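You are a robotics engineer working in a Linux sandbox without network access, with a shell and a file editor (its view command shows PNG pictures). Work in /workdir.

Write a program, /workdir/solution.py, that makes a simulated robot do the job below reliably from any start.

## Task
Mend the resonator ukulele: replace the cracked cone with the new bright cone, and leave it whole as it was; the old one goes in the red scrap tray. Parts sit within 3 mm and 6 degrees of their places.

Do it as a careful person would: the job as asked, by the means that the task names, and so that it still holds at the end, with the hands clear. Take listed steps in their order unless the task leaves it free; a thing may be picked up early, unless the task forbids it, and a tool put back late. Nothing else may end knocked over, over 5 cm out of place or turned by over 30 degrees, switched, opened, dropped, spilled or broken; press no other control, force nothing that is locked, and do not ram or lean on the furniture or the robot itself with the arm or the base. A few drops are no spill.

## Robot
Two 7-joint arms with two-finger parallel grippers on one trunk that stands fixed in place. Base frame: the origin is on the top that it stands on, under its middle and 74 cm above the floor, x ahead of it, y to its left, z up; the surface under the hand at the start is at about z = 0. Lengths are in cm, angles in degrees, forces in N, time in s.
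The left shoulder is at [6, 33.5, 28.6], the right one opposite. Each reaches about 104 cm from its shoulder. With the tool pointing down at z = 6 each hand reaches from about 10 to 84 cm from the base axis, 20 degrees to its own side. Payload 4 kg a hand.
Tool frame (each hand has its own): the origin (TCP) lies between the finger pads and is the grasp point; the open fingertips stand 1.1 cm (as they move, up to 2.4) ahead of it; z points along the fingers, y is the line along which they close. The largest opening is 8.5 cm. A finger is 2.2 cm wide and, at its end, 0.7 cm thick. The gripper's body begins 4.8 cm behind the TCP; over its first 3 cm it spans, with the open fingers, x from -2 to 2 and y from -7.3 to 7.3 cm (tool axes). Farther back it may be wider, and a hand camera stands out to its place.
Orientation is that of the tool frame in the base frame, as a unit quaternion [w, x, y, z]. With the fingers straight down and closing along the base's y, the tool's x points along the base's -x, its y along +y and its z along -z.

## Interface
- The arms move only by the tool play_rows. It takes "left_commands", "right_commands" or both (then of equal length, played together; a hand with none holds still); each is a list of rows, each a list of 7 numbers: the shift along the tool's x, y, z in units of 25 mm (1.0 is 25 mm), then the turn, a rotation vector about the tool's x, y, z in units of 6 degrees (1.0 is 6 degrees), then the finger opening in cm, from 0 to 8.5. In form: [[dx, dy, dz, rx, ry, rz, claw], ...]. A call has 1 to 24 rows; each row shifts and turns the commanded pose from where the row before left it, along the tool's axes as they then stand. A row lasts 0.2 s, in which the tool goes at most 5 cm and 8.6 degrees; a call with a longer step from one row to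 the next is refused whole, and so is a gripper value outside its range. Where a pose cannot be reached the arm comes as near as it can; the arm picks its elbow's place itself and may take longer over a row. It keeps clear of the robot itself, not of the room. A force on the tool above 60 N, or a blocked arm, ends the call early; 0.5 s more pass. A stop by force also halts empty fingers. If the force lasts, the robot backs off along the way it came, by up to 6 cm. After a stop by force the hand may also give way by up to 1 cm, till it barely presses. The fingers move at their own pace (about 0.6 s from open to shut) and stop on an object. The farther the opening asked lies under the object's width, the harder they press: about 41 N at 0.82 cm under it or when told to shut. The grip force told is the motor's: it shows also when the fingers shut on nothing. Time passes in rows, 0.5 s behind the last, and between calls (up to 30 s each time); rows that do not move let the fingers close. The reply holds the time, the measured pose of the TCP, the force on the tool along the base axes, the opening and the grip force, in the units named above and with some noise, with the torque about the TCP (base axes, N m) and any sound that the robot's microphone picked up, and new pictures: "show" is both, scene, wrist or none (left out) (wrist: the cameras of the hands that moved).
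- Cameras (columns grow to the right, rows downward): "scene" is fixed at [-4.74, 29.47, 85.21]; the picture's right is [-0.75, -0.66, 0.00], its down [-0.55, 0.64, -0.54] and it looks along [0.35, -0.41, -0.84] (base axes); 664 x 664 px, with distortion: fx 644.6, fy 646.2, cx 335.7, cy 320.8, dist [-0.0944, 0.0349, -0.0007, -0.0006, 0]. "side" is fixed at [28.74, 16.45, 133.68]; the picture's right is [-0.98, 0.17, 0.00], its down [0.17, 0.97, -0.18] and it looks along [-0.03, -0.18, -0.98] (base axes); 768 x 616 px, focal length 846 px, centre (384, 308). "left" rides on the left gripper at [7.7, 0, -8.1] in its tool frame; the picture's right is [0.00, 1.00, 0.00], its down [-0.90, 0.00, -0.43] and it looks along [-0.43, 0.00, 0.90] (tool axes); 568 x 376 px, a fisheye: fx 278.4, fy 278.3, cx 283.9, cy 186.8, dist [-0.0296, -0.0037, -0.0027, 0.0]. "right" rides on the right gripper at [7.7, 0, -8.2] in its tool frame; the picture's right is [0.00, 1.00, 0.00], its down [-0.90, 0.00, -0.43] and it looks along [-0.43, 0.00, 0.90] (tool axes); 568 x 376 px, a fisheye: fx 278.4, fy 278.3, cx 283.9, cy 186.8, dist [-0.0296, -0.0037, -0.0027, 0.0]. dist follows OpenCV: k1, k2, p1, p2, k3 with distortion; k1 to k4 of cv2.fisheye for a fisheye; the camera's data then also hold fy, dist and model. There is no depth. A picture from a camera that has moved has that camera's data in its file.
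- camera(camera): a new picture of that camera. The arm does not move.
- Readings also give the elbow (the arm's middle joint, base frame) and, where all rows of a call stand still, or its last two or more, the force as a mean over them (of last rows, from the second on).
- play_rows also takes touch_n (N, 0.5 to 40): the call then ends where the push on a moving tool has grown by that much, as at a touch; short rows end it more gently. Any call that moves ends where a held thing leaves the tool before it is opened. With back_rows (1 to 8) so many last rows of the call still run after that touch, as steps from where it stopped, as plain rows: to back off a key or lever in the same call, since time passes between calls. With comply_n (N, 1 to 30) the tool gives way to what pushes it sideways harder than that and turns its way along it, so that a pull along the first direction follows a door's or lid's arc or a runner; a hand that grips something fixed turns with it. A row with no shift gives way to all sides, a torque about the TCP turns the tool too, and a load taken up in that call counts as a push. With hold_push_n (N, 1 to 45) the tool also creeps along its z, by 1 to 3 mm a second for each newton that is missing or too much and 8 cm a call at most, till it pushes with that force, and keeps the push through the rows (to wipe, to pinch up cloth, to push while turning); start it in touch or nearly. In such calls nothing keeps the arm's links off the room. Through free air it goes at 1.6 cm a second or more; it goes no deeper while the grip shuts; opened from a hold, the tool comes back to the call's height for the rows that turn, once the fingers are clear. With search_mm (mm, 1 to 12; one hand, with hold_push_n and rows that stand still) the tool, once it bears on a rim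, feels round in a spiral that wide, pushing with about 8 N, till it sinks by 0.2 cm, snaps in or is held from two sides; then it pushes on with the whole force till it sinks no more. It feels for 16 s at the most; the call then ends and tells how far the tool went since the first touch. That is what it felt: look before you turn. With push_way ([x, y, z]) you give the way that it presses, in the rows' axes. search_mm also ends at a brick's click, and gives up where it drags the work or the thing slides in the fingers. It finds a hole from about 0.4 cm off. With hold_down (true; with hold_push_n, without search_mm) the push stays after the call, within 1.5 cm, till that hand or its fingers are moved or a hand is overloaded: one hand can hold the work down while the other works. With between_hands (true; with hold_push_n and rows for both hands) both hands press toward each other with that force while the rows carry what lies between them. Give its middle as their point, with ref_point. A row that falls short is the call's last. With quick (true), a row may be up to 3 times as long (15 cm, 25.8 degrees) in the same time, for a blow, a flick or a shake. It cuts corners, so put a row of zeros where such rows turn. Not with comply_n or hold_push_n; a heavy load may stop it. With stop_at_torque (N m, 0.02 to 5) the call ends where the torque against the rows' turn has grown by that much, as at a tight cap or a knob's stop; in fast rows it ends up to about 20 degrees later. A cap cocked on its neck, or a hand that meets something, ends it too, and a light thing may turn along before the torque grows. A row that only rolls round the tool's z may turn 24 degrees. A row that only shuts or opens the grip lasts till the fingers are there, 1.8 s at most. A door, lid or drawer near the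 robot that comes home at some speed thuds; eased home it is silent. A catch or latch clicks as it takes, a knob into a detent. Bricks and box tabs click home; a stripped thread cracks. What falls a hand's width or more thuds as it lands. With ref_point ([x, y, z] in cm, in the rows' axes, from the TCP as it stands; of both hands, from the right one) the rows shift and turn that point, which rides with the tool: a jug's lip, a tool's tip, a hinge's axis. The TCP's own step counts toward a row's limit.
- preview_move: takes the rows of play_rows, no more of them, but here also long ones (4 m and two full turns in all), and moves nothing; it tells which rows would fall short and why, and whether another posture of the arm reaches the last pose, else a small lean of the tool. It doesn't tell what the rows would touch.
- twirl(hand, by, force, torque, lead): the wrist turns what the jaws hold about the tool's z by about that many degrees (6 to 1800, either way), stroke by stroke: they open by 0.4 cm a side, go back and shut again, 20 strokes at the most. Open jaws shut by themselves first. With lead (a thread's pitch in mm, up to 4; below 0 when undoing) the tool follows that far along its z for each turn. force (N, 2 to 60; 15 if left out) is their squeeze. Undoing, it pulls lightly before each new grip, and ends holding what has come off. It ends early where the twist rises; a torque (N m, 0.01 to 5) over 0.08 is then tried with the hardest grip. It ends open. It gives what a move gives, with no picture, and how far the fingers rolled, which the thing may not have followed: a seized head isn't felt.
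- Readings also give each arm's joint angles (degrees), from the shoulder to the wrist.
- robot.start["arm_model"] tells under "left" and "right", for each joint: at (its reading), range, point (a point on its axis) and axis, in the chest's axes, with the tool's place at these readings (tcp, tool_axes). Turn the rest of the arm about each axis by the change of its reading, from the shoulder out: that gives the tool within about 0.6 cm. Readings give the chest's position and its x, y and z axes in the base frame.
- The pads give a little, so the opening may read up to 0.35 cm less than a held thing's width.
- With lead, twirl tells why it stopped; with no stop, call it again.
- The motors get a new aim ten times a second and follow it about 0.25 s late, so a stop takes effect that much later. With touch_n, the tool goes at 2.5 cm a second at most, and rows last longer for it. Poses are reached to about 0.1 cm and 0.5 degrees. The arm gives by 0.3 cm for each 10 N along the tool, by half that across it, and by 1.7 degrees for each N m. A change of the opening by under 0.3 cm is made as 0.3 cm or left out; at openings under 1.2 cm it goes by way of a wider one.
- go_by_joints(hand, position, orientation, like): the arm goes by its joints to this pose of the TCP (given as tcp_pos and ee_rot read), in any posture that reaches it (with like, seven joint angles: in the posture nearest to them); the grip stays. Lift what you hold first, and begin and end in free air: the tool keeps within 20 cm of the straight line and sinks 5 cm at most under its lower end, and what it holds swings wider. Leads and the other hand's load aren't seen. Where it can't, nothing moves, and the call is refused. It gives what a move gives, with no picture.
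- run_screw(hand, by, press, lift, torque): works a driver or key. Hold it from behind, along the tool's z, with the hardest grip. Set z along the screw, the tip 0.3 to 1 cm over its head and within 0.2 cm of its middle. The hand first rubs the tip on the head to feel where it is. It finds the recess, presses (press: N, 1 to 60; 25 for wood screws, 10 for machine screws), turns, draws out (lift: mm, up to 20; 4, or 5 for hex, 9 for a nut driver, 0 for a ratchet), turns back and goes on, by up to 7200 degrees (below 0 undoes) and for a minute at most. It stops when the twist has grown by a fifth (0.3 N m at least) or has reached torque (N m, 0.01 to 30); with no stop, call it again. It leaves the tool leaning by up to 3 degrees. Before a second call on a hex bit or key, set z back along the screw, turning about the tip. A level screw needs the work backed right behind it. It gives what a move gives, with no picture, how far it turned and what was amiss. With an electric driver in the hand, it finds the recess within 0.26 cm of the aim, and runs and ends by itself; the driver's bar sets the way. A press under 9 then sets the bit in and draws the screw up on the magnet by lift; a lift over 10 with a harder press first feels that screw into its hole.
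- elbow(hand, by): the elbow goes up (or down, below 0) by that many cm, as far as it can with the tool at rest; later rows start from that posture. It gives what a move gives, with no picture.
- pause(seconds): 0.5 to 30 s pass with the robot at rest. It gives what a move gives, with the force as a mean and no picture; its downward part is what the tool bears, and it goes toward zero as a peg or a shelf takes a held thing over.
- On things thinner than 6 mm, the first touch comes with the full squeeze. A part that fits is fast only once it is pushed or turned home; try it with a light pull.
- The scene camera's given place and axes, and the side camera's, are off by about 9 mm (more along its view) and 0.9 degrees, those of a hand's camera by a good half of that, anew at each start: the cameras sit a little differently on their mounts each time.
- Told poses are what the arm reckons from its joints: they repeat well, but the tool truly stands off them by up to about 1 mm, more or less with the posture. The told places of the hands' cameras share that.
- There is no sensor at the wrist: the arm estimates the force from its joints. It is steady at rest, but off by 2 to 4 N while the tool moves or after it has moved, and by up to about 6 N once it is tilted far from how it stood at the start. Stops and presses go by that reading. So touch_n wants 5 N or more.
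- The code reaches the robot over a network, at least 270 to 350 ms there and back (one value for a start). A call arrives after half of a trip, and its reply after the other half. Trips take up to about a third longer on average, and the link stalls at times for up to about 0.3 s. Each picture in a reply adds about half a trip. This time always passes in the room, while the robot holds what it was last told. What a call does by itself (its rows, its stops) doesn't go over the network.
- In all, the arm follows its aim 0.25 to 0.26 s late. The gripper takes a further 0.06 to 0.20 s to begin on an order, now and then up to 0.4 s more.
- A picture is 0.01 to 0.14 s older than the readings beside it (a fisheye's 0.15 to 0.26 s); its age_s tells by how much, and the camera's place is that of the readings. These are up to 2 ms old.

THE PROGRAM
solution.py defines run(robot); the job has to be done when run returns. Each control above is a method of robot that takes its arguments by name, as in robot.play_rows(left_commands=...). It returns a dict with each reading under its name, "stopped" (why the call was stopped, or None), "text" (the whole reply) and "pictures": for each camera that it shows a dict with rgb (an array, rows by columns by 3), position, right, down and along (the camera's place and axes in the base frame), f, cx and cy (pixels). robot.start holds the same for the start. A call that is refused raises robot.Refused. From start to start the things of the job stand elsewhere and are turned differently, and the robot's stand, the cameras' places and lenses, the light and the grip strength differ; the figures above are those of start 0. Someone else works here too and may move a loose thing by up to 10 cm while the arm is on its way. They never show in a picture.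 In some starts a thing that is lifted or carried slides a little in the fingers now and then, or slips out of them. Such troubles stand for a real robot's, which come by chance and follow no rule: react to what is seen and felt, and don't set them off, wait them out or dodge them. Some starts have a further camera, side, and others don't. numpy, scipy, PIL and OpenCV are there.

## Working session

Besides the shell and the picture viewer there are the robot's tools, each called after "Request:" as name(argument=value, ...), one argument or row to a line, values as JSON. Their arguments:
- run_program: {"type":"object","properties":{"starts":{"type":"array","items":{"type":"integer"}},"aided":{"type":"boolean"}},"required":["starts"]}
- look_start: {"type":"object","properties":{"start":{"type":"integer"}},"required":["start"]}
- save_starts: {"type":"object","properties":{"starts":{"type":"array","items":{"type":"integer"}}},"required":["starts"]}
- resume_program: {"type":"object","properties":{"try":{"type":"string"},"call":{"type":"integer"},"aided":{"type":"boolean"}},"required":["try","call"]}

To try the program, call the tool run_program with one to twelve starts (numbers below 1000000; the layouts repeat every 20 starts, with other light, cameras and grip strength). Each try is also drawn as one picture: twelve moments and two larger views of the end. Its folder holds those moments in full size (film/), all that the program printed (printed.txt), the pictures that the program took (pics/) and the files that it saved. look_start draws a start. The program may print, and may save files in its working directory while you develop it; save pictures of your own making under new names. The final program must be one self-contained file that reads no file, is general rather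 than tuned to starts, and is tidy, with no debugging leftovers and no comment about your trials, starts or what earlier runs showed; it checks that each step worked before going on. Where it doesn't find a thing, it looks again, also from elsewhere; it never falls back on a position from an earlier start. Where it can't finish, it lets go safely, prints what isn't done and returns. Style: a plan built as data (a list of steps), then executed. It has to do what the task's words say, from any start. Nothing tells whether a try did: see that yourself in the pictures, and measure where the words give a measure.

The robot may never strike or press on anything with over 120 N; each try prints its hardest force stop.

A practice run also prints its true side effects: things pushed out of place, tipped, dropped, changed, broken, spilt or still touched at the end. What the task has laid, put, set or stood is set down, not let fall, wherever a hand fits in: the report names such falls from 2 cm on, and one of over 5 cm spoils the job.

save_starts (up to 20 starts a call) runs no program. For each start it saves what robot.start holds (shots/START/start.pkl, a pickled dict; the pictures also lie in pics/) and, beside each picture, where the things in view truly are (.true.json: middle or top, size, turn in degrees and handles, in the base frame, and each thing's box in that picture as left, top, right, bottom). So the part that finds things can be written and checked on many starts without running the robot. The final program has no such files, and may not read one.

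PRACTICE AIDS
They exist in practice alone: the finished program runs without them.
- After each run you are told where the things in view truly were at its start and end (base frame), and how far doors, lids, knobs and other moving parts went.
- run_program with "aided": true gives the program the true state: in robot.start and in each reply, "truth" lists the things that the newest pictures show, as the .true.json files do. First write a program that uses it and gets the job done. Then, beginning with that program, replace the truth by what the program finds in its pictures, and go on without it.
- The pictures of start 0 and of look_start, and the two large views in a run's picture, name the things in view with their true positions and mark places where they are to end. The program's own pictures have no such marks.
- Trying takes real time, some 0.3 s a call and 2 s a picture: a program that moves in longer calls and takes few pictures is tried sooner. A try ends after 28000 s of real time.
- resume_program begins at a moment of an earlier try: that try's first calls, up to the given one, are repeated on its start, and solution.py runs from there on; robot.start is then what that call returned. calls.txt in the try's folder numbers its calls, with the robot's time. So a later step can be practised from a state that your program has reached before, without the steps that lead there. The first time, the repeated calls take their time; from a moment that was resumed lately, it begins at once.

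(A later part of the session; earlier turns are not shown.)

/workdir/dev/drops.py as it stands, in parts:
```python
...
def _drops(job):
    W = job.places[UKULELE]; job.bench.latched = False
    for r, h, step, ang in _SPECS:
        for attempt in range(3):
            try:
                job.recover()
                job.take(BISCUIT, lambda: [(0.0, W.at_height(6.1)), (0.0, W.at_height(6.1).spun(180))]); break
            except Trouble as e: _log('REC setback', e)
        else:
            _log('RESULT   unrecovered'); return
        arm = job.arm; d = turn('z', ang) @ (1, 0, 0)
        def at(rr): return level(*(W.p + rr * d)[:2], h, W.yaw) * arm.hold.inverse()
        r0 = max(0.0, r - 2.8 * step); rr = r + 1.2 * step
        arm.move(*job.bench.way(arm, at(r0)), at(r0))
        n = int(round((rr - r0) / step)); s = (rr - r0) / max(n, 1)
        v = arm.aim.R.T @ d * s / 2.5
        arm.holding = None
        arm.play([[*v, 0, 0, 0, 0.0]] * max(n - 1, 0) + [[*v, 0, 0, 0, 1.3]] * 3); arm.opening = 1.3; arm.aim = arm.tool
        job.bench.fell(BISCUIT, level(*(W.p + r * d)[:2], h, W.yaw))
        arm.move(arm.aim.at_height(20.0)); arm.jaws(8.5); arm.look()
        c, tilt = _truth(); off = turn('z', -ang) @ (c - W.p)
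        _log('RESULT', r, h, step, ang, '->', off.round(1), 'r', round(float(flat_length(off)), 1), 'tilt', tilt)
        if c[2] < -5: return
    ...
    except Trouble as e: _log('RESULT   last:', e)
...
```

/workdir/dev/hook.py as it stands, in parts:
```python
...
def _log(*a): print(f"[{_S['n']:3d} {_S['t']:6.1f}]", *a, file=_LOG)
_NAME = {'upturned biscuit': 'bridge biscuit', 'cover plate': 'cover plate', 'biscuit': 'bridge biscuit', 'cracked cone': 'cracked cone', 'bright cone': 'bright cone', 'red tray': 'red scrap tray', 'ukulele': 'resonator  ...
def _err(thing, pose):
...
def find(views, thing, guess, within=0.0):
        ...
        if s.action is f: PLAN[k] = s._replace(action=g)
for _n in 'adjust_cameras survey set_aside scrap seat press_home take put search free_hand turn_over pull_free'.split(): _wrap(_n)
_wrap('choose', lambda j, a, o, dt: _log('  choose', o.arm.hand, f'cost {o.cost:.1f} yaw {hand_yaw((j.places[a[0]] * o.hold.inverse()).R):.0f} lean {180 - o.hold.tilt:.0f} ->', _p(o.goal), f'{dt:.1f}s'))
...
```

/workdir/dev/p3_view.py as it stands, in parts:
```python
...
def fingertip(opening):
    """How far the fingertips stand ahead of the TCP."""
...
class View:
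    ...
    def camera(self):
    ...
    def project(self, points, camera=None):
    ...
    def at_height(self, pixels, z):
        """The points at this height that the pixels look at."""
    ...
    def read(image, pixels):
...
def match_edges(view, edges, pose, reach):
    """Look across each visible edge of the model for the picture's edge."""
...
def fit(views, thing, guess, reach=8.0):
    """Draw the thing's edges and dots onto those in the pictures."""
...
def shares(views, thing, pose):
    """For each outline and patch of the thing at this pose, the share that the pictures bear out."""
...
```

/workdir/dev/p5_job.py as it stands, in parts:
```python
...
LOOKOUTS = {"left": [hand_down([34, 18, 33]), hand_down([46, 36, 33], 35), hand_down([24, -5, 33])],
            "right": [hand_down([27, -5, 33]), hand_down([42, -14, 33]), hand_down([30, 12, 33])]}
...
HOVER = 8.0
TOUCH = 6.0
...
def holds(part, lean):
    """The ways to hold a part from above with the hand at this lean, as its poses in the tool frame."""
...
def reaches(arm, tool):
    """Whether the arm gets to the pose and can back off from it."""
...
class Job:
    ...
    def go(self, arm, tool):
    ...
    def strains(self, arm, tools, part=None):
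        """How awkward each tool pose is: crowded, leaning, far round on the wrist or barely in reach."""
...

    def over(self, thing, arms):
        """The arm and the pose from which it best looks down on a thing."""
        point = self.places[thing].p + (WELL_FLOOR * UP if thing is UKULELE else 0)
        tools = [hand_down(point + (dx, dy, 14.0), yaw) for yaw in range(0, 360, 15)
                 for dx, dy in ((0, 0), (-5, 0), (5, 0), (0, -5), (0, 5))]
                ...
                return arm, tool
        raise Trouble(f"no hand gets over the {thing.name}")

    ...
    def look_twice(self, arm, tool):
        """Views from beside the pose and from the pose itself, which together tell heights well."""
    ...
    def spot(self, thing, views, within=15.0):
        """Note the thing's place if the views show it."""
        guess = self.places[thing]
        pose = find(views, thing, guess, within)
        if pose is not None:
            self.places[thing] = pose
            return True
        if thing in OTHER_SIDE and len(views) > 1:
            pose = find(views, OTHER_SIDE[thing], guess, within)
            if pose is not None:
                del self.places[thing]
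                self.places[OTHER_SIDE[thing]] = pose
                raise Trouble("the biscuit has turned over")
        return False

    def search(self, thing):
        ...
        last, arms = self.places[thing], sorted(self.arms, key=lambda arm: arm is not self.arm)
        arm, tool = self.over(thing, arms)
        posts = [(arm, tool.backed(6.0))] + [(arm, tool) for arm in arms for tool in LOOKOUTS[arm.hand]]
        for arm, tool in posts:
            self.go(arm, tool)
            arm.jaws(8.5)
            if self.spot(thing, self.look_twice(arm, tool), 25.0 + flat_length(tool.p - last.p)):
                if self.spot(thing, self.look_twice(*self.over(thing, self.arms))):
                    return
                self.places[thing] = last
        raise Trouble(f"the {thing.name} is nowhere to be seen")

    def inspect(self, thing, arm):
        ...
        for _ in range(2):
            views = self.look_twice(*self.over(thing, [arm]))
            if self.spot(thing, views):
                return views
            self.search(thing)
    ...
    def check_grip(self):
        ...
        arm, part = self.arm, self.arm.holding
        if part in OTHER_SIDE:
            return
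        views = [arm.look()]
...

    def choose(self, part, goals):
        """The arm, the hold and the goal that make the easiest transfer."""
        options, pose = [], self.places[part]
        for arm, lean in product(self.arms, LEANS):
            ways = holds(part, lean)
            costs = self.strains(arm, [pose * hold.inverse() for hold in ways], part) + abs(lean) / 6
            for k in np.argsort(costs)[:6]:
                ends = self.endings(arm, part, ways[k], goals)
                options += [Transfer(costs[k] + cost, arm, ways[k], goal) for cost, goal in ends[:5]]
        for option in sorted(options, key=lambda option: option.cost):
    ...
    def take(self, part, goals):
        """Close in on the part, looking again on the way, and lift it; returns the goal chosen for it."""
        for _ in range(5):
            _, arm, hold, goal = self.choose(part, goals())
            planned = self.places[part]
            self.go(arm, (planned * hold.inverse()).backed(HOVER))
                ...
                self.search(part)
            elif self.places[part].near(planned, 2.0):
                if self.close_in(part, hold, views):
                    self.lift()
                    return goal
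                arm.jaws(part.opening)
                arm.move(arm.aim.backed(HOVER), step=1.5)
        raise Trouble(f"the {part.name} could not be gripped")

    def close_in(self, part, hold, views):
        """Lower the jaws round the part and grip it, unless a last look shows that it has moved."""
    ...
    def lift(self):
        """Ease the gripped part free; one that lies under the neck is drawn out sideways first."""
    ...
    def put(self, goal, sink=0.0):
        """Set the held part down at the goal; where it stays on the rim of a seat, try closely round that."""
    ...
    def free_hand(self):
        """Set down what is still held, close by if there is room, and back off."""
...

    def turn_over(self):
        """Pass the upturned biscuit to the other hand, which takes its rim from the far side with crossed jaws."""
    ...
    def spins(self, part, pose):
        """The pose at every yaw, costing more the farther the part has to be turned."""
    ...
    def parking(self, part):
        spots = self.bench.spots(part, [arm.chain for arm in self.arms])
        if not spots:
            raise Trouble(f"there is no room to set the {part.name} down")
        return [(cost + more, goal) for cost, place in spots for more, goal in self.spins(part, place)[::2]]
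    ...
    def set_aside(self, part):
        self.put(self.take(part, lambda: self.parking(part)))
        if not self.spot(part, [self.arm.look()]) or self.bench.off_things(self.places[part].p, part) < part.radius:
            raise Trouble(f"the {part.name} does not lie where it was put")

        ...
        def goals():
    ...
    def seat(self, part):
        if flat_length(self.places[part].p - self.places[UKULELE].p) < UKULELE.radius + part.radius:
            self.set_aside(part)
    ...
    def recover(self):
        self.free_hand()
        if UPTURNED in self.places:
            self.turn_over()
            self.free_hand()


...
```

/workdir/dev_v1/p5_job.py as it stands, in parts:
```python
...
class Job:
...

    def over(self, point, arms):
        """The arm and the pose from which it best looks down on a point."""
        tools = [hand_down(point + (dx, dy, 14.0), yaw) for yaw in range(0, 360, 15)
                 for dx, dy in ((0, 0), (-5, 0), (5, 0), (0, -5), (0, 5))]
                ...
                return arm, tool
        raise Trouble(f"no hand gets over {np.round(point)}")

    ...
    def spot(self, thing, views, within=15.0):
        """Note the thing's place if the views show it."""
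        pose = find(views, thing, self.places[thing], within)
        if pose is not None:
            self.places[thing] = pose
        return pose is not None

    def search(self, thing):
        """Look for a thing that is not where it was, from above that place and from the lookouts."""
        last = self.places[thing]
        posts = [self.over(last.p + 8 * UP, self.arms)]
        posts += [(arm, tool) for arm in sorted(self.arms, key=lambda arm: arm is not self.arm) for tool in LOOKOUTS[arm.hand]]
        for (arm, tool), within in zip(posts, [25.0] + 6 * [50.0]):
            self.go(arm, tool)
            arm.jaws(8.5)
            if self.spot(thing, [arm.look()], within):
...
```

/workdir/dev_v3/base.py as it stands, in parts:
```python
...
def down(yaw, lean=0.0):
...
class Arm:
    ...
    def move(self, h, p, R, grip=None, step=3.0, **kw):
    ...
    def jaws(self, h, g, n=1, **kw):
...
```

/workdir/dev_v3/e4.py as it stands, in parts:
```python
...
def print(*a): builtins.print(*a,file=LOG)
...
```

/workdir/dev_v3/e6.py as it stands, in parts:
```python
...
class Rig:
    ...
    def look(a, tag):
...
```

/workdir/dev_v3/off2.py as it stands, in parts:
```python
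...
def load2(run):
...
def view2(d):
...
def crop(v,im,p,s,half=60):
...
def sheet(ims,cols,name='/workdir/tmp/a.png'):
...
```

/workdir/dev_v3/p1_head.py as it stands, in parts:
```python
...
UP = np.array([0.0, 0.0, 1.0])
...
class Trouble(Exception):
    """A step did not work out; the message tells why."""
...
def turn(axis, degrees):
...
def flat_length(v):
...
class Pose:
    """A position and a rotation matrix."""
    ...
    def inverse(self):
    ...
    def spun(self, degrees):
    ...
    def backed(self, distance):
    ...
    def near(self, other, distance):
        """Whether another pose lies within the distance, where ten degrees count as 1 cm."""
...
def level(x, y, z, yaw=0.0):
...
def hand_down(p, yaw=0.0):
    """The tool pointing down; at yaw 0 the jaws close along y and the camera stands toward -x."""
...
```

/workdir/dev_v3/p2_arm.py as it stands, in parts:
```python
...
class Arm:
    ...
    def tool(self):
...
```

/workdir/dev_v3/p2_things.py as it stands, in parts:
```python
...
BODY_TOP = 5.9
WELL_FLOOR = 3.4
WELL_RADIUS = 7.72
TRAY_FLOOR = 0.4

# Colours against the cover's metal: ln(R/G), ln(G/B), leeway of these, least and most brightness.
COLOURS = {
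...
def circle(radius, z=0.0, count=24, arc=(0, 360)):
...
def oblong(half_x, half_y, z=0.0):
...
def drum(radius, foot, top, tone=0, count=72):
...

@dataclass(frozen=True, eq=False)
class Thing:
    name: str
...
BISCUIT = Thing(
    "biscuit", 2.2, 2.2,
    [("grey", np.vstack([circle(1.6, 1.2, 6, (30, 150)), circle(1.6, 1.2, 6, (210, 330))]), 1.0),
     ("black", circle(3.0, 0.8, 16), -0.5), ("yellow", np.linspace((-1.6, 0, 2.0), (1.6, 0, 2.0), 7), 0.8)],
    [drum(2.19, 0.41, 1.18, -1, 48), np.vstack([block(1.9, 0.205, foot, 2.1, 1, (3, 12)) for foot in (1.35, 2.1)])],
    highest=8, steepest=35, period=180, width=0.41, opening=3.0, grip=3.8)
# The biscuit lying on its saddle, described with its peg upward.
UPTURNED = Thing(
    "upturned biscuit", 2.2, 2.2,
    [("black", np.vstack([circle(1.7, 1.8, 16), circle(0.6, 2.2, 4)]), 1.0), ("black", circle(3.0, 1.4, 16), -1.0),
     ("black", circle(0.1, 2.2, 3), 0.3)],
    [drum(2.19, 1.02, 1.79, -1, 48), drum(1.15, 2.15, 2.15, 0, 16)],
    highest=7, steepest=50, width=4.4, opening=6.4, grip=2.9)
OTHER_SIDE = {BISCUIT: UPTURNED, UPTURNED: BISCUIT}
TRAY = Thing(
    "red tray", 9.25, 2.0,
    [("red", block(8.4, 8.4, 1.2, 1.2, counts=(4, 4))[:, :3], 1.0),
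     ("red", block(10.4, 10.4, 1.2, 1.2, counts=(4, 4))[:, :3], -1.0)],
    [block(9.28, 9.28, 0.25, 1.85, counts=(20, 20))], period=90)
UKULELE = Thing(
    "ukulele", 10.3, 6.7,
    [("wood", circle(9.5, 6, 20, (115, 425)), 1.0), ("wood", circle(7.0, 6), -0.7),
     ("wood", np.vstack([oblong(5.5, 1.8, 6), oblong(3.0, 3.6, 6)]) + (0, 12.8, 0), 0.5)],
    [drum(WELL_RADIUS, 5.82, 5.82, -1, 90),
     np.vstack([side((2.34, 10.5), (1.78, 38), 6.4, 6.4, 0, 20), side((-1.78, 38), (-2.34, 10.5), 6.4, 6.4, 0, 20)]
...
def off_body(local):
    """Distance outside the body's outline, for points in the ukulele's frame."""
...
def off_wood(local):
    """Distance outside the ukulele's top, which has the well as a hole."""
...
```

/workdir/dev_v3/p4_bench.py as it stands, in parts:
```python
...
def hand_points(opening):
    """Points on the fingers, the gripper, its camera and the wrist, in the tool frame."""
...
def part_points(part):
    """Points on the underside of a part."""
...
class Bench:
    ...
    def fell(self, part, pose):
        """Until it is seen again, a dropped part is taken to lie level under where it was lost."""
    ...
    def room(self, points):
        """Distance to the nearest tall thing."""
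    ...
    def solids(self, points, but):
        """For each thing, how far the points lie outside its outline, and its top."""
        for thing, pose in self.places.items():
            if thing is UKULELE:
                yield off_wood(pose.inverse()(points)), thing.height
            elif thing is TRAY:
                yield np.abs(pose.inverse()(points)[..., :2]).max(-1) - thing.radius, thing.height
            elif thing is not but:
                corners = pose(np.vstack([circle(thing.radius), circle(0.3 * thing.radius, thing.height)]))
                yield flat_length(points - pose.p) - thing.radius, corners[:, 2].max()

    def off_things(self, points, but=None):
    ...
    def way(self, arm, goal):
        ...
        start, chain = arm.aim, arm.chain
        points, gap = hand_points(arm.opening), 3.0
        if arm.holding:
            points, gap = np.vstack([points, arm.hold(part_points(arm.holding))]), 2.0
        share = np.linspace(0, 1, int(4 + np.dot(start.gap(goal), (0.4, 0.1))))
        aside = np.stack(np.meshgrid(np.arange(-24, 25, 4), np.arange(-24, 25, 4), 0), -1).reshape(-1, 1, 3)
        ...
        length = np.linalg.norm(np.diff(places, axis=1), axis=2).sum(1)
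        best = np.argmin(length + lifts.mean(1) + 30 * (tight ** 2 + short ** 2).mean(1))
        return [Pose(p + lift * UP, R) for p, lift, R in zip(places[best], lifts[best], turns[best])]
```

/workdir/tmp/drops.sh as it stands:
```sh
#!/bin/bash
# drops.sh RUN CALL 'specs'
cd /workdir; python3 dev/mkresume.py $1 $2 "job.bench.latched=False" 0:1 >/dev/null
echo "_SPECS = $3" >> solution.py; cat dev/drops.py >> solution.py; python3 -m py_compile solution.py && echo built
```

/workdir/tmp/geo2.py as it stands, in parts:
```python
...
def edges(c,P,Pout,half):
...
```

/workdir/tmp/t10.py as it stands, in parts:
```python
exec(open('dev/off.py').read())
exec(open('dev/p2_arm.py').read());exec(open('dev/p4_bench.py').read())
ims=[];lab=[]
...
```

```bash
cd /workdir && python3 - <<'E'
def sub(p,pairs):
    s=open(p).read()
    for a,b in pairs:
        assert s.count(a)==1,(p,a,s.count(a))
        s=s.replace(a,b)
    open(p,'w').write(s)
sub('dev/p2_things.py',[
('''@dataclass(frozen=True, eq=False)
class Thing:''','''def placed(edges, pose):
    return np.c_[pose(edges[:, :3]), edges[:, 3:6] @ pose.R.T, edges[:, 6:9] @ pose.R.T, edges[:, 9]]


@dataclass(frozen=True, eq=False)
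class Thing:'''),
("highest=8, steepest=35, period=180, width=0.41, opening=3.0, grip=3.8)","highest=8, steepest=50, period=180, width=0.41, opening=1.6, grip=3.8)"),
('''OTHER_SIDE = {BISCUIT: UPTURNED, UPTURNED: BISCUIT}
''','''# The biscuit standing on its rim, with its axis along x.
ON_RIM = Pose([0, 0, 2.19], turn("y", -90))
STANDING = Thing(
    "standing biscuit", 2.2, 4.4,
    [("grey", ON_RIM(circle(1.9, 0, 12, (-90, 90))), 1.0),
     ("black", np.vstack([oblong(1.6, 1.7, 2.2), oblong(0.3, 3.0, 2.2), oblong(2.4, 0.7, 2.2)]), -1.0)],
    [placed(drum(2.19, -0.39, 0.39, -1, 48), ON_RIM)], highest=7, steepest=20, period=180)
BISCUIT_FORMS = (BISCUIT, UPTURNED, STANDING)
'''),
])
sub('dev/p4_bench.py',[
('''        """For each thing, how far the points lie outside its outline, and its top."""
        for thing, pose in self.places.items():
            if thing is UKULELE:
                yield off_wood(pose.inverse()(points)), thing.height
            elif thing is TRAY:
                yield np.abs(pose.inverse()(points)[..., :2]).max(-1) - thing.radius, thing.height
            elif thing is not but:
                corners = pose(np.vstack([circle(thing.radius), circle(0.3 * thing.radius, thing.height)]))
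                yield flat_length(points - pose.p) - thing.radius, corners[:, 2].max()
''','''        """The things as upright prisms: for each, how far the points lie outside its outline, and its top."""
        for thing, pose in self.places.items():
            local = pose.inverse()(points)
            if thing is UKULELE:
                wood = off_wood(local)
                yield wood, BODY_TOP
                yield np.maximum(wood, np.abs(local[..., 0]) - 2.8), thing.height       # neck and tailpiece
            elif thing is TRAY:
                yield np.abs(local[..., :2]).max(-1) - thing.radius, thing.height
            elif thing is not but:
                for radius, height in np.array([(1.0, 0.6), (0.4, 1.0)]) * (thing.radius, thing.height):
                    top = pose(circle(radius, height))
                    yield flat_length(points - top.mean(0)) - radius, top[:, 2].max()
'''),
('''        points, gap = hand_points(arm.opening), 3.0
        if arm.holding:
            points, gap = np.vstack([points, arm.hold(part_points(arm.holding))]), 2.0
''','''        points, gap = hand_points(arm.opening), 3.0
        if arm.holding:                 # carried low, a part does not fall far if it slips
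            points, gap = np.vstack([points, arm.hold(part_points(arm.holding))]), min(arm.holding.radius / 2, 2.0)
'''),
])
sub('dev/p5_job.py',[
('''    def over(self, thing, arms):
        """The arm and the pose from which it best looks down on a thing."""
        point = self.places[thing].p + (WELL_FLOOR * UP if thing is UKULELE else 0)
''','''    def over(self, point, arms):
        """The arm and the pose from which it best looks down on a point."""
'''),
('''raise Trouble(f"no hand gets over the {thing.name}")''','''raise Trouble(f"no hand gets over {np.round(point)}")'''),
('''        guess = self.places[thing]
        pose = find(views, thing, guess, within)
        if pose is not None:
            self.places[thing] = pose
            return True
        if thing in OTHER_SIDE and len(views) > 1:
            pose = find(views, OTHER_SIDE[thing], guess, within)
            if pose is not None:
                del self.places[thing]
                self.places[OTHER_SIDE[thing]] = pose
                raise Trouble("the biscuit has turned over")
        return False
''','''        pose = find(views, thing, self.places[thing], within)
        if pose is not None:
            self.places[thing] = pose
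        return pose is not None

    def sighting(self, thing, views, guess, within):
        """The form and the pose in which the views show a thing on open ground, or None for both."""
        for form in BISCUIT_FORMS if thing in BISCUIT_FORMS else [thing]:
            pose = find(views, form, guess, within)
            if pose is not None and self.bench.room(pose.p[None]) > 2.0:
                return form, pose
        return None, None
'''),
('''        arm, tool = self.over(thing, arms)
''','''        arm, tool = self.over(last.p, arms)
'''),
('''            if self.spot(thing, self.look_twice(arm, tool), 25.0 + flat_length(tool.p - last.p)):
                if self.spot(thing, self.look_twice(*self.over(thing, self.arms))):
                    return
                self.places[thing] = last
''','''            form, pose = self.sighting(thing, self.look_twice(arm, tool), last, 25.0 + flat_length(tool.p - last.p))
            if form:
                form, pose = self.sighting(thing, self.look_twice(*self.over(pose.p, self.arms)), pose, 10.0)
            if form:
                del self.places[thing]
                self.places[form] = pose
                if form is not thing:
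                    raise Trouble("the biscuit has tumbled over")
                return
'''),
('''            views = self.look_twice(*self.over(thing, [arm]))
''','''            views = self.look_twice(*self.over(self.places[thing].p + WELL_FLOOR * UP * (thing is UKULELE), [arm]))
'''),
("        if part in OTHER_SIDE:\n","        if part in BISCUIT_FORMS:\n"),
('''    def choose(self, part, goals):
        """The arm, the hold and the goal that make the easiest transfer."""
''','''    def choose(self, part, goals, failures=()):
        """The arm, the hold and the goal that make the easiest transfer; approaches that failed come last."""
'''),
('''            ways = holds(part, lean)
            costs = self.strains(arm, [pose * hold.inverse() for hold in ways], part) + abs(lean) / 6
''','''            ways = holds(part, lean)
            tools = [pose * hold.inverse() for hold in ways]
            repeats = [sum(tool.backed(HOVER).gap(failed)[0] < 1.0 for failed in failures) for tool in tools]
            costs = self.strains(arm, tools, part) + abs(lean) / 6 + 15.0 * np.array(repeats)
'''),
('''        for _ in range(5):
            _, arm, hold, goal = self.choose(part, goals())
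''','''        failures = []
        for _ in range(7):
            _, arm, hold, goal = self.choose(part, goals(), failures)
'''),
('''            elif self.places[part].near(planned, 2.0):
                if self.close_in(part, hold, views):
                    self.lift()
                    return goal
''','''            elif self.places[part].near(planned, 2.0):
                approach = (self.places[part] * hold.inverse()).backed(HOVER)
                if self.close_in(part, hold, views):
                    self.lift()
                    return goal
                failures.append(approach)
'''),
('''    def turn_over(self):''','''    def topple(self):
        """Sweep the shut fingertips across the top of the standing biscuit, so that it lies down."""
        pose = self.places[STANDING]
        sweeps = [[pose.spun(way) * hand_down([x, 0, 3.5 + fingertip(0.0)], yaw) for x in (-2.3, 1.0)]
                  for way in (0, 180) for yaw in (90, -90)]
        options = [(arm, sweep) for arm, sweep in product(self.arms, sweeps) if reaches(arm, sweep[0])]
        if not options:
            raise Trouble("no hand gets to the standing biscuit")
        arm, (start, end) = min(options, key=lambda option: self.strains(*option, STANDING).sum())
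        self.go(arm, start.backed(HOVER))
        arm.jaws(0.0)
        arm.move(start, step=0.8, touch=TOUCH)
        arm.move(end.at_height(arm.aim.p[2]), step=0.3, touch=TOUCH)
        arm.move(arm.aim.backed(HOVER), step=1.5)
        del self.places[STANDING]
        self.bench.fell(BISCUIT, end)

    def turn_over(self):'''),
('''        self.free_hand()
        if UPTURNED in self.places:
''','''        self.free_hand()
        if STANDING in self.places:
            self.topple()
        if UPTURNED in self.places:
'''),
])
sub('dev/hook.py',[("_NAME = {","_NAME = {'standing biscuit': 'bridge biscuit', "),("turn_over pull_free","turn_over topple pull_free")])
E
./build.sh && cat dev/off.py | head -20 && cat > tmp/s1.py <<'E'
exec(open('/workdir/dev/off2.py').read())
import time
D=load2('031_start200')
for ks in ((4,5),(6,7),(8,9)):
    vs=[view2(D[k]) for k in ks]
    for form in BISCUIT_FORMS:
        t=time.time();p=find(vs,form,level(29,-9,0),50.0)
        print(ks,form.name,p and (p.p.round(2),round(p.tilt),round(p.yaw),shares(vs,form,p).round(2)),'%.1f'%(time.time()-t))
print(D[5]['truth']['bridge biscuit'])
E
python3 tmp/s1.py
```

```text
1483 ../solution.py
import sys,pickle,glob,types,time
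sys.path.insert(0,'/workdir/dev')
from mont import mont
from functools import cached_property
from scipy.optimize import least_squares
PARTS=['p1_head.py','p2_things.py','p3_view.py']
for f in PARTS: exec(open('/workdir/dev/'+f).read())
np.set_printoptions(precision=2,suppress=True,linewidth=170)
def load(run):
    D=pickle.load(open(run+'/data.pkl','rb'))
    arms={h:types.SimpleNamespace(mount=np.zeros(6),white=None,hand=h) for h in HANDS}
    for d in D: d['arm']=arms[d['hand']]
    return D,arms
def view(d,uk=None):
    a=d['arm'];a.tool=Pose(*d['tool']);a.width=d['width']
    return View(d['pic'],a,uk)
HALF={'cover plate':1.95,'bridge biscuit':1.1,'cracked cone':1.55,'bright cone':1.55,'red scrap tray':1.0}
def true(d,name):
    t=d['truth'][name];c=np.array(t['centre'])
    if name=='resonator ukulele':
(4, 5) biscuit None 1.6
(4, 5) upturned biscuit None 1.0
(4, 5) standing biscuit None 1.2
(6, 7) biscuit None 1.5
(6, 7) upturned biscuit None 0.9
(6, 7) standing biscuit (array([27.36, -8.97, -0.13]), 9, 64, array([0.6 , 0.98, 1.  ])) 0.6
(8, 9) biscuit None 1.5
(8, 9) upturned biscuit (array([ 65.61, -41.38,   0.12]), 42, 0, array([0.83, 0.9 , 0.76, 0.63, 0.58])) 1.0
(8, 9) standing biscuit (array([42.34, 28.96,  4.17]), 24, 1, array([0.54, 1.  , 0.86])) 1.2
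{'name': 'bridge biscuit', 'centre': [27.0, -8.9, 2.2], 'size': [4.4, 4.4, 2.2], 'yaw': -26.0, 'tilt': 90, 'foot_top_z': [-0.8, 5.2]}
```

```bash
cd /workdir && cat > tmp/s2.py <<'E'
exec(open('/workdir/dev/off2.py').read())
D=load2('031_start200')
ims=[]
T=level(27.0+0.3*np.cos(np.radians(64)),-8.9+0.3*np.sin(np.radians(64)),0,64)
for ks in ((4,5),(6,7)):
    vs=[view2(D[k]) for k in ks]
    p=fit(vs,STANDING,T);print(p.p,p.tilt,p.yaw,shares(vs,STANDING,p),shares(vs,STANDING,T))
    for v,k in zip(vs,ks):
        s=4;im=cv2.resize(np.clip((D[k]['pic']['rgb'][...,::-1]/255.)**.6*255,0,255).astype(np.uint8),None,fx=s,fy=s,interpolation=cv2.INTER_CUBIC)
        E_=np.vstack(STANDING.outlines);pts=p(E_[:,:3]);si=v.camera.p-pts
        seen=((si*(E_[:,3:6]@p.R.T)).sum(1)*(si*(E_[:,6:9]@p.R.T)).sum(1)<0)
        for u in v.project(pts[seen]): cv2.circle(im,tuple(((u+.5)*s).astype(int)),1,(0,255,0),-1)
        m=match_edges(v,E_,p,3.5)
        for u in m.pixels: cv2.circle(im,tuple(((u+.5)*s).astype(int)),1,(0,0,255),-1)
        for c,pp,w in STANDING.patches:
            for u in v.project(p(pp)): cv2.circle(im,tuple(((u+.5)*s).astype(int)),2,(255,255,0) if w>0 else (255,0,255),1)
        ims.append(crop(v,im,[27,-8.9,2.2],s,40))
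sheet(ims,4)
E
python3 tmp/s2.py
```

```text
[27.03 -8.71  0.45] 0.6135514580337387 64.73067864118097 [0.49 1.   1.  ] [0.13 1.   1.  ]
[27.12 -8.83 -0.12] 2.1100894359874367 63.82042073443394 [0.62 0.99 1.  ] [0.22 1.   1.  ]
```

View /workdir/tmp/a.png

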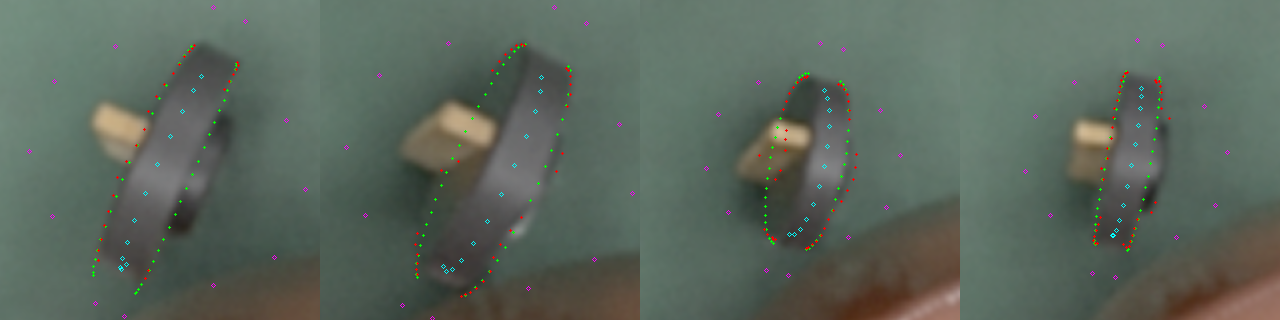

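```bash
cd /workdir && python3 - <<'E'
p='dev/p2_things.py';s=open(p).read()
a=s.index('def placed(');b=s.index('@dataclass')
s=s[:a]+s[b:]
a=s.index('# The biscuit standing on its rim');b=s.index('BISCUIT_FORMS')
s=s[:a]+'''# The biscuit standing on its rim, with its axis along x. Only its upper half stands out of the shadow.
ARCH = circle(1.0, 0, 24, (0, 180))[:, [2, 0, 1]]
STANDING = Thing(
    "standing biscuit", 2.2, 4.4,
    [("grey", 1.9 * ARCH[::2] + 2.19 * UP, 1.0),
     ("black", np.vstack([oblong(1.6, 1.7, 2.2), oblong(0.3, 3.0, 2.2), oblong(2.4, 0.7, 2.2)]), -1.0)],
    [np.vstack([np.c_[2.19 * (ARCH + UP) + (x, 0, 0), ARCH, np.tile((face, 0, 0, 0), (24, 1))]
                for x in (-0.39, 0.39) for face in (-1, 1)])],
    highest=7, steepest=20, period=180)
'''+s[b:]
open(p,'w').write(s)
E
python3 tmp/s1.py | grep -v None; tmp/drops.sh 030_start200 65 '[(r,7.0,2.0,a) for r,a in ((10.4,205),(10.8,160),(11.2,205),(11.6,180),(12.0,205),(4.0,205),(10.6,205),(11.0,180),(11.4,205),(11.8,215),(3.0,250),(10.2,205))]'; sed -i 's/for attempt in range(3):/for attempt in range(5):/' dev/drops.py solution.py
```

```text
(4, 5) standing biscuit (array([27.06, -8.7 , -0.08]), 0, 64, array([0.62, 1.  , 1.  ])) 0.6
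(6, 7) standing biscuit (array([27.1 , -8.76, -0.17]), 0, 63, array([0.71, 0.99, 1.  ])) 0.6
(8, 9) upturned biscuit (array([ 65.61, -41.38,   0.12]), 42, 0, array([0.83, 0.9 , 0.76, 0.63, 0.58])) 0.9
(8, 9) standing biscuit (array([41.02, 32.48,  3.47]), 13, 6, array([0.55, 0.99, 0.91])) 1.2
{'name': 'bridge biscuit', 'centre': [27.0, -8.9, 2.2], 'size': [4.4, 4.4, 2.2], 'yaw': -26.0, 'tilt': 90, 'foot_top_z': [-0.8, 5.2]}
built
```

Request:
resume_program(
  try="030_start200",
  call=65,
  aided=true,
)

```text
start 200: the program ran to its end; ended at 476 s after 168 calls; force stops 0; side effects: none; picture: runs/035_start200/film.png
truly, at the start (base frame, cm): bright cone middle [27.3, 16.5, 1.6], turned -90.0 degrees; bridge biscuit middle [39.8, -4.5, 7.2], turned -90.0 degrees; cover plate middle [39.8, -4.5, 7.4], turned -90.0 degrees; cracked cone middle [39.8, -4.5, 5.0], turned -90.0 degrees; red scrap tray top [31.3, -28.0, 0.4], turned 90.0 degrees; red scrap tray middle [31.3, -28.0, 1.0], turned -90.0 degrees; resonator ukulele middle [39.8, 14.5, 3.5], turned -90.0 degrees; ukulele leaflet middle [62.6, 2.9, 13.3], turned -91.0 degrees
truly, at the end (base frame, cm): bright cone middle [27.3, 16.5, 1.6], turned -90.0 degrees; bridge biscuit middle [20.0, 13.2, 1.1], turned -158.0 degrees; cover plate middle [58.1, 40.0, 2.0], turned -60.0 degrees; cracked cone middle [39.7, -4.5, 5.0], turned -90.0 degrees; red scrap tray top [31.3, -28.0, 0.4], turned 90.0 degrees; resonator ukulele middle [39.8, 14.5, 3.5], turned -90.0 degrees; ukulele leaflet middle [62.6, 2.9, 13.3], turned -91.0 degrees; cork pad middle [24.3, 60.0, 1.0], turned -90.0 degrees; bushing nut middle [47.3, 64.5, 1.4], turned -5.0 degrees; bushing nut middle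 [47.3, 67.9, 1.4], turned -22.0 degrees
```

```bash
cd /workdir && grep -hE 'RESULT|REC|GRIP|Traceback' $(ls -d runs/* | tail -1)/log.txt | cut -c1-150
```

```text
[ 19  162.2] RESULT 10.4 7.0 2.0 205 -> [21.   4.6  2.1] r 21.5 tilt 103
[ 35  191.5] REC setback the biscuit has tumbled over
[ 57  235.4] REC setback the biscuit has tumbled over
[117  369.5] RESULT 10.8 7.0 2.0 160 -> [24.7 -9.9  1.1] r 26.6 tilt 156
[142  424.8] REC setback the biscuit has tumbled over
[153  452.3] REC setback the right hand cannot reach [39. 27. 27.]
[158  460.6] REC setback the right hand cannot reach [39. 27. 27.]
[163  468.8] REC setback the right hand cannot reach [39. 27. 27.]
[167  475.3] REC setback the right hand cannot reach [39. 27. 27.]
[167  475.3] RESULT   unrecovered
```

```bash
cd /workdir && awk '/RESULT 10.4/{f=1} f' runs/035_start200/log.txt | sed -E 's/ +/ /g; s/\[[0-9. ]{14,}\] err/err/' | grep -v 'FREE_HAND\|None\|!!' | cut -c1-140 | head -52
```

```text
[ 19 162.2] RESULT 10.4 7.0 2.0 205 -> [21. 4.6 2.1] r 21.5 tilt 103
[ 19 162.2] TAKE biscuit
[ 19 162.2] choose left cost 2.6 yaw -0 lean 0 -> [39.81 -4.56 6.1 ] tilt 0.0 yaw -0.1 0.0s
[ 25 171.8] SEARCH biscuit
[ 31 182.9] find standing biscuit [6, 7] [ 22.83 -16.75 -0.03] tilt 15.9 yaw -82.1 err [-0.02 0.27 -0.02] true tilt 103 yaw 147 0.7s
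[ 35 191.5] find standing biscuit [8, 9] [ 22.57 -16.82 0.07] tilt 13.6 yaw -83.3 err [-0.11 0.26 0.11] true tilt 103 yaw 147 0.1s
[ 35 191.5] REC setback the biscuit has tumbled over
[ 36 194.6] TOPPLE
[ 41 207.7] TAKE biscuit
[ 41 207.7] choose left cost 0.3 yaw -1 lean 0 -> [39.81 -4.56 6.1 ] tilt 0.0 yaw 179.9 0.0s
[ 47 216.1] SEARCH biscuit
[ 53 227.4] find upturned biscuit* [12, 13] [ 22.8 -18.07 0.23] tilt 32.6 yaw 179.0 err [ 0.04 -0.08 -0.24] true tilt 146 yaw 174 0.5s
[ 57 235.4] find upturned biscuit* [14, 15] [ 22.81 -18.07 0.45] tilt 35.9 yaw 179.0 err [-0.05 -0.02 -0.05] true tilt 146 yaw 174 0.0s
[ 57 235.4] REC setback the biscuit has tumbled over
[ 58 238.3] TURN_OVER
[ 58 238.3] TAKE upturned biscuit
[ 58 238.3] choose left cost 8.9 yaw 90 lean 30 -> [ 22.81 -18.07 0.45] tilt 35.9 yaw 179.0 0.1s
[ 65 252.5] find upturned biscuit* [16, 17] [ 22.82 -18.05 0.39] tilt 33.2 yaw 179.0 err [ 0.01 -0.05 -0.09] true tilt 146 yaw 174 0.1s
[ 67 256.1] find upturned biscuit* [18] [ 22.78 -18.01 0.33] tilt 32.7 yaw 179.0 err [-0.01 -0.02 -0.15] true tilt 146 yaw 174 0.1s
[ 67 256.1] find upturned biscuit* [16, 17, 18] [ 22.8 -18.04 0.37] tilt 32.9 yaw 179.0 err [-0. -0.04 -0.11] true tilt 146 yaw 174 0.1s
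[ 71 263.0] grip 18 [0.47 0.05 3.33] tilt 30.0 w 4.39 err [-0.03 -0.02 -0.11] true tilt 146 yaw 173
[ 91 326.1] PUT
[ 92 330.9] grip 18 [0.01 0.02 2.12] tilt 0.0 w 4.37 err [-0.02 0.01 0.2 ] true tilt 2 yaw 34
[ 94 333.1] grip 18 [0.01 0.02 2.12] tilt 0.0 w 4.37 err [-0.05 0.04 0.17] true tilt 1 yaw 34
[ 96 336.3] lower [22. -8. 0.] 0.19 
[ 96 336.3] release [22.01 -8.01 0.19] tilt 0.2 yaw 29.3 err [-0.09 -0.01 0.19] true tilt 1 yaw 34
[100 342.1] TAKE biscuit
[100 342.1] choose right cost 0.4 yaw 29 lean 0 -> [39.81 -4.56 6.1 ] tilt 0.0 yaw -0.1 0.0s
[106 350.3] find biscuit [19, 20] [21.96 -8.09 0.14] tilt 0.0 yaw 34.7 err [-0.14 0.01 0.14] true tilt 0 yaw 34 0.2s
[108 353.9] find biscuit [21] [21.97 -8.11 0.09] tilt 0.0 yaw 34.8 err [-0.13 -0.01 0.09] true tilt 0 yaw 34 0.1s
[108 353.9] find biscuit [19, 20, 21] [21.98 -8.1 0.09] tilt 0.0 yaw 34.8 err [-0.12 0. 0.09] true tilt 0 yaw 34 0.1s
[112 360.2] grip 21 [ 0.01 -0.04 3.8 ] tilt 0.1 w 0.39 err [-0.06 -0.07 0.09] true tilt 1 yaw 35
[117 369.5] RESULT 10.8 7.0 2.0 160 -> [24.7 -9.9 1.1] r 26.6 tilt 156
[117 369.5] TAKE biscuit
[117 369.5] choose right cost 5.3 yaw -0 lean 0 -> [39.81 -4.56 6.1 ] tilt 0.0 yaw -0.1 0.0s
[123 379.2] SEARCH biscuit
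[129 390.0] find standing biscuit [25, 26] [36.05 18.79 6.66] tilt 29.2 yaw 37.1 [0.6 0.77 0.93] err [17.07 5.92 7.48] true tilt 156 yaw -68
[138 413.2] find standing biscuit [29, 30] [39.57 23.83 3.05] tilt 26.5 yaw 28.8 err [20.48 10.98 3.92] true tilt 156 yaw -68 1.3s
[142 424.8] find standing biscuit [31, 32] [42.71 31.95 3.05] tilt 24.8 yaw 1.8 [0.56 1. 0.76] err [21.8 18.59 3.95] true tilt 156 yaw -68 1
[142 424.8] REC setback the biscuit has tumbled over
[142 424.8] TOPPLE
[147 443.3] TAKE biscuit
[147 443.3] choose right cost 6.6 yaw -72 lean 15 -> [39.81 -4.56 6.1 ] tilt 0.0 yaw 179.9 0.0s
[153 452.3] SEARCH biscuit
[153 452.3] REC setback the right hand cannot reach [39. 27. 27.]
[153 452.3] TAKE biscuit
[153 452.3] choose right cost 6.6 yaw -72 lean 15 -> [39.81 -4.56 6.1 ] tilt 0.0 yaw 179.9 0.0s
[158 460.6] SEARCH biscuit
[158 460.6] REC setback the right hand cannot reach [39. 27. 27.]
[158 460.6] TAKE biscuit
[158 460.6] choose right cost 6.6 yaw -72 lean 15 -> [39.81 -4.56 6.1 ] tilt 0.0 yaw 179.9 0.0s
[163 468.8] SEARCH biscuit
```

```bash
cd /workdir && cp -r dev dev_v4 && python3 - <<'E'
def sub(p,pairs):
    s=open(p).read()
    for a,b in pairs:
        assert s.count(a)==1,(p,a,s.count(a))
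        s=s.replace(a,b)
    open(p,'w').write(s)
p='dev/p2_things.py';s=open(p).read()
a=s.index('# The biscuit standing on its rim');b=s.index('BISCUIT_FORMS')
s=s[:a]+s[b:].replace('(BISCUIT, UPTURNED, STANDING)','(BISCUIT, UPTURNED)')
s=s.replace('TRAY_FLOOR = 0.4\n','TRAY_FLOOR = 0.4\nFRETBOARD = np.array([0.0, 13.5, 6.5])  # a place on it near the well, with the body under it\n')
open(p,'w').write(s)
p='dev/p5_job.py';s=open(p).read()
a=s.index('    def topple(');b=s.index('    def turn_over(')
open(p,'w').write(s[:a]+s[b:])
sub(p,[
('''        if STANDING in self.places:
            self.topple()
''',''),
('''        spots = self.bench.spots(part, [arm.chain for arm in self.arms])
        if not spots:
''','''        """Places to set a part aside. The biscuit stays on the ukulele: falling off its edge, it would roll."""
        ukulele = self.places[UKULELE]
        if part is BISCUIT and off_body(ukulele.inverse()(self.places[part].p)) < 0:
            return self.spins(part, ukulele(FRETBOARD))
        spots = self.bench.spots(part, [arm.chain for arm in self.arms])
        if not spots:
'''),
('''        self.put(self.take(part, lambda: self.parking(part)))
        if not self.spot(part, [self.arm.look()]) or self.bench.off_things(self.places[part].p, part) < part.radius:
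''','''        goal = self.take(part, lambda: self.parking(part))
        self.put(goal)
        if not self.spot(part, [self.arm.look()]) or not self.places[part].near(goal, 2.0):
'''),
("< UKULELE.radius + part.radius:","< WELL_RADIUS + part.radius + 1.0:"),
('''        posts = [(arm, tool.backed(6.0))] + [(arm, tool) for arm in arms for tool in LOOKOUTS[arm.hand]]
''','''        posts = [(arm, tool.backed(HOVER) if reaches(arm, tool) else tool)]
        posts += [(arm, tool) for arm in arms for tool in LOOKOUTS[arm.hand]]
'''),
])
sub('dev/p4_bench.py',[("np.argmin(length + lifts.mean(1) +","np.argmin(length + 4 * lifts.mean(1) +")])
sub('dev/hook.py',[("turn_over topple pull_free","turn_over pull_free")])
E
./build.sh hook.py
```

```text
1552 ../solution.py
```

Request:
run_program(
  starts=[203,141,129,211],
  aided=true,
)

```text
start 203: the program ran to its end; ended at 455 s after 240 calls; force stops 0; side effects: none; picture: runs/036_start203/film.png
truly, at the start (base frame, cm): bright cone middle [27.3, 16.5, 1.6], turned -90.0 degrees; bridge biscuit middle [39.8, -4.5, 7.2], turned -90.0 degrees; cover plate middle [39.8, -4.5, 7.4], turned -90.0 degrees; cracked cone middle [39.8, -4.5, 5.0], turned -90.0 degrees; red scrap tray top [31.3, -28.0, 0.4], turned 90.0 degrees; resonator ukulele middle [39.8, 14.5, 3.5], turned -90.0 degrees; red scrap tray middle [31.3, -28.0, 1.0], turned -90.0 degrees; ukulele leaflet middle [62.4, -1.4, 13.3], turned -91.0 degrees
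truly, at the end (base frame, cm): bright cone middle [39.8, -4.6, 5.0], turned -90.0 degrees; bridge biscuit middle [39.8, -4.5, 7.2], turned -90.0 degrees; cover plate middle [39.8, -4.5, 7.4], turned -90.0 degrees; cracked cone middle [31.3, -28.0, 2.0], turned -89.0 degrees; red scrap tray top [31.3, -28.0, 0.4], turned 90.0 degrees
setback (lift off the biscuit): the biscuit slipped out of the fingers

start 141: the program ran to its end; ended at 440 s after 240 calls; force stops 0; side effects: none; picture: runs/036_start141/film.png
truly, at the start (base frame, cm): bright cone middle [27.3, 11.5, 1.6], turned -90.0 degrees; bridge biscuit middle [39.8, -9.5, 7.2], turned -90.0 degrees; cover plate middle [39.8, -9.5, 7.4], turned -90.0 degrees; cracked cone middle [39.8, -9.5, 5.0], turned -90.0 degrees; red scrap tray top [31.3, -33.0, 0.4], turned 90.0 degrees; ukulele leaflet middle [61.7, 3.9, 13.3], turned -89.0 degrees; resonator ukulele middle [39.8, 9.5, 3.5], turned -90.0 degrees; red scrap tray middle [31.3, -33.0, 1.0], turned -90.0 degrees
truly, at the end (base frame, cm): bright cone middle [39.8, -9.6, 5.0], turned -90.0 degrees; bridge biscuit middle [39.9, -9.6, 7.2], turned -90.0 degrees; cover plate middle [39.8, -9.5, 7.4], turned -90.0 degrees; cracked cone middle [31.3, -33.0, 2.0], turned -90.0 degrees; red scrap tray top [31.3, -33.0, 0.4], turned 90.0 degrees
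setback (lift off the biscuit): the biscuit slipped out of the fingers

start 129: the program ran to its end; ended at 415 s after 224 calls; force stops 0; side effects: none; picture: runs/036_start129/film.png
truly, at the start (base frame, cm): bright cone middle [22.3, 11.5, 1.6], turned -90.0 degrees; bridge biscuit middle [34.8, -9.5, 7.2], turned -90.0 degrees; cover plate middle [34.8, -9.5, 7.4], turned -90.0 degrees; cracked cone middle [34.8, -9.5, 5.0], turned -90.0 degrees; red scrap tray top [26.3, -33.0, 0.4], turned 90.0 degrees; ukulele leaflet middle [57.2, -2.3, 13.3], turned -92.0 degrees; resonator ukulele middle [34.8, 9.5, 3.5], turned -90.0 degrees; red scrap tray middle [26.3, -33.0, 1.0], turned -90.0 degrees
truly, at the end (base frame, cm): bright cone middle [34.7, -9.4, 5.0], turned -85.0 degrees; bridge biscuit middle [34.8, -9.4, 7.2], turned -90.0 degrees; cover plate middle [34.8, -9.5, 7.4], turned -90.0 degrees; cracked cone middle [26.3, -33.0, 2.0], turned -90.0 degrees; red scrap tray top [26.3, -33.0, 0.4], turned 90.0 degrees

start 211: the program ran to its end; ended at 441 s after 229 calls; force stops 0; side effects: none; picture: runs/036_start211/film.png
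truly, at the start (base frame, cm): bright cone middle [17.3, 16.5, 1.6], turned -90.0 degrees; bridge biscuit middle [29.8, -4.5, 7.2], turned -90.0 degrees; cover plate middle [29.8, -4.5, 7.4], turned -90.0 degrees; cracked cone middle [29.8, -4.5, 5.0], turned -90.0 degrees; red scrap tray top [21.3, -28.0, 0.4], turned 90.0 degrees; ukulele leaflet middle [52.8, -7.4, 13.3], turned -91.0 degrees; resonator ukulele middle [29.8, 14.5, 3.5], turned -90.0 degrees; red scrap tray middle [21.3, -28.0, 1.0], turned -90.0 degrees
truly, at the end (base frame, cm): bright cone middle [29.8, -4.6, 5.0], turned -91.0 degrees; bridge biscuit middle [29.8, -4.5, 7.2], turned -90.0 degrees; cover plate middle [29.8, -4.5, 7.4], turned -90.0 degrees; cracked cone middle [21.3, -28.0, 2.0], turned -87.0 degrees; red scrap tray top [21.3, -28.0, 0.4], turned 90.0 degrees
```

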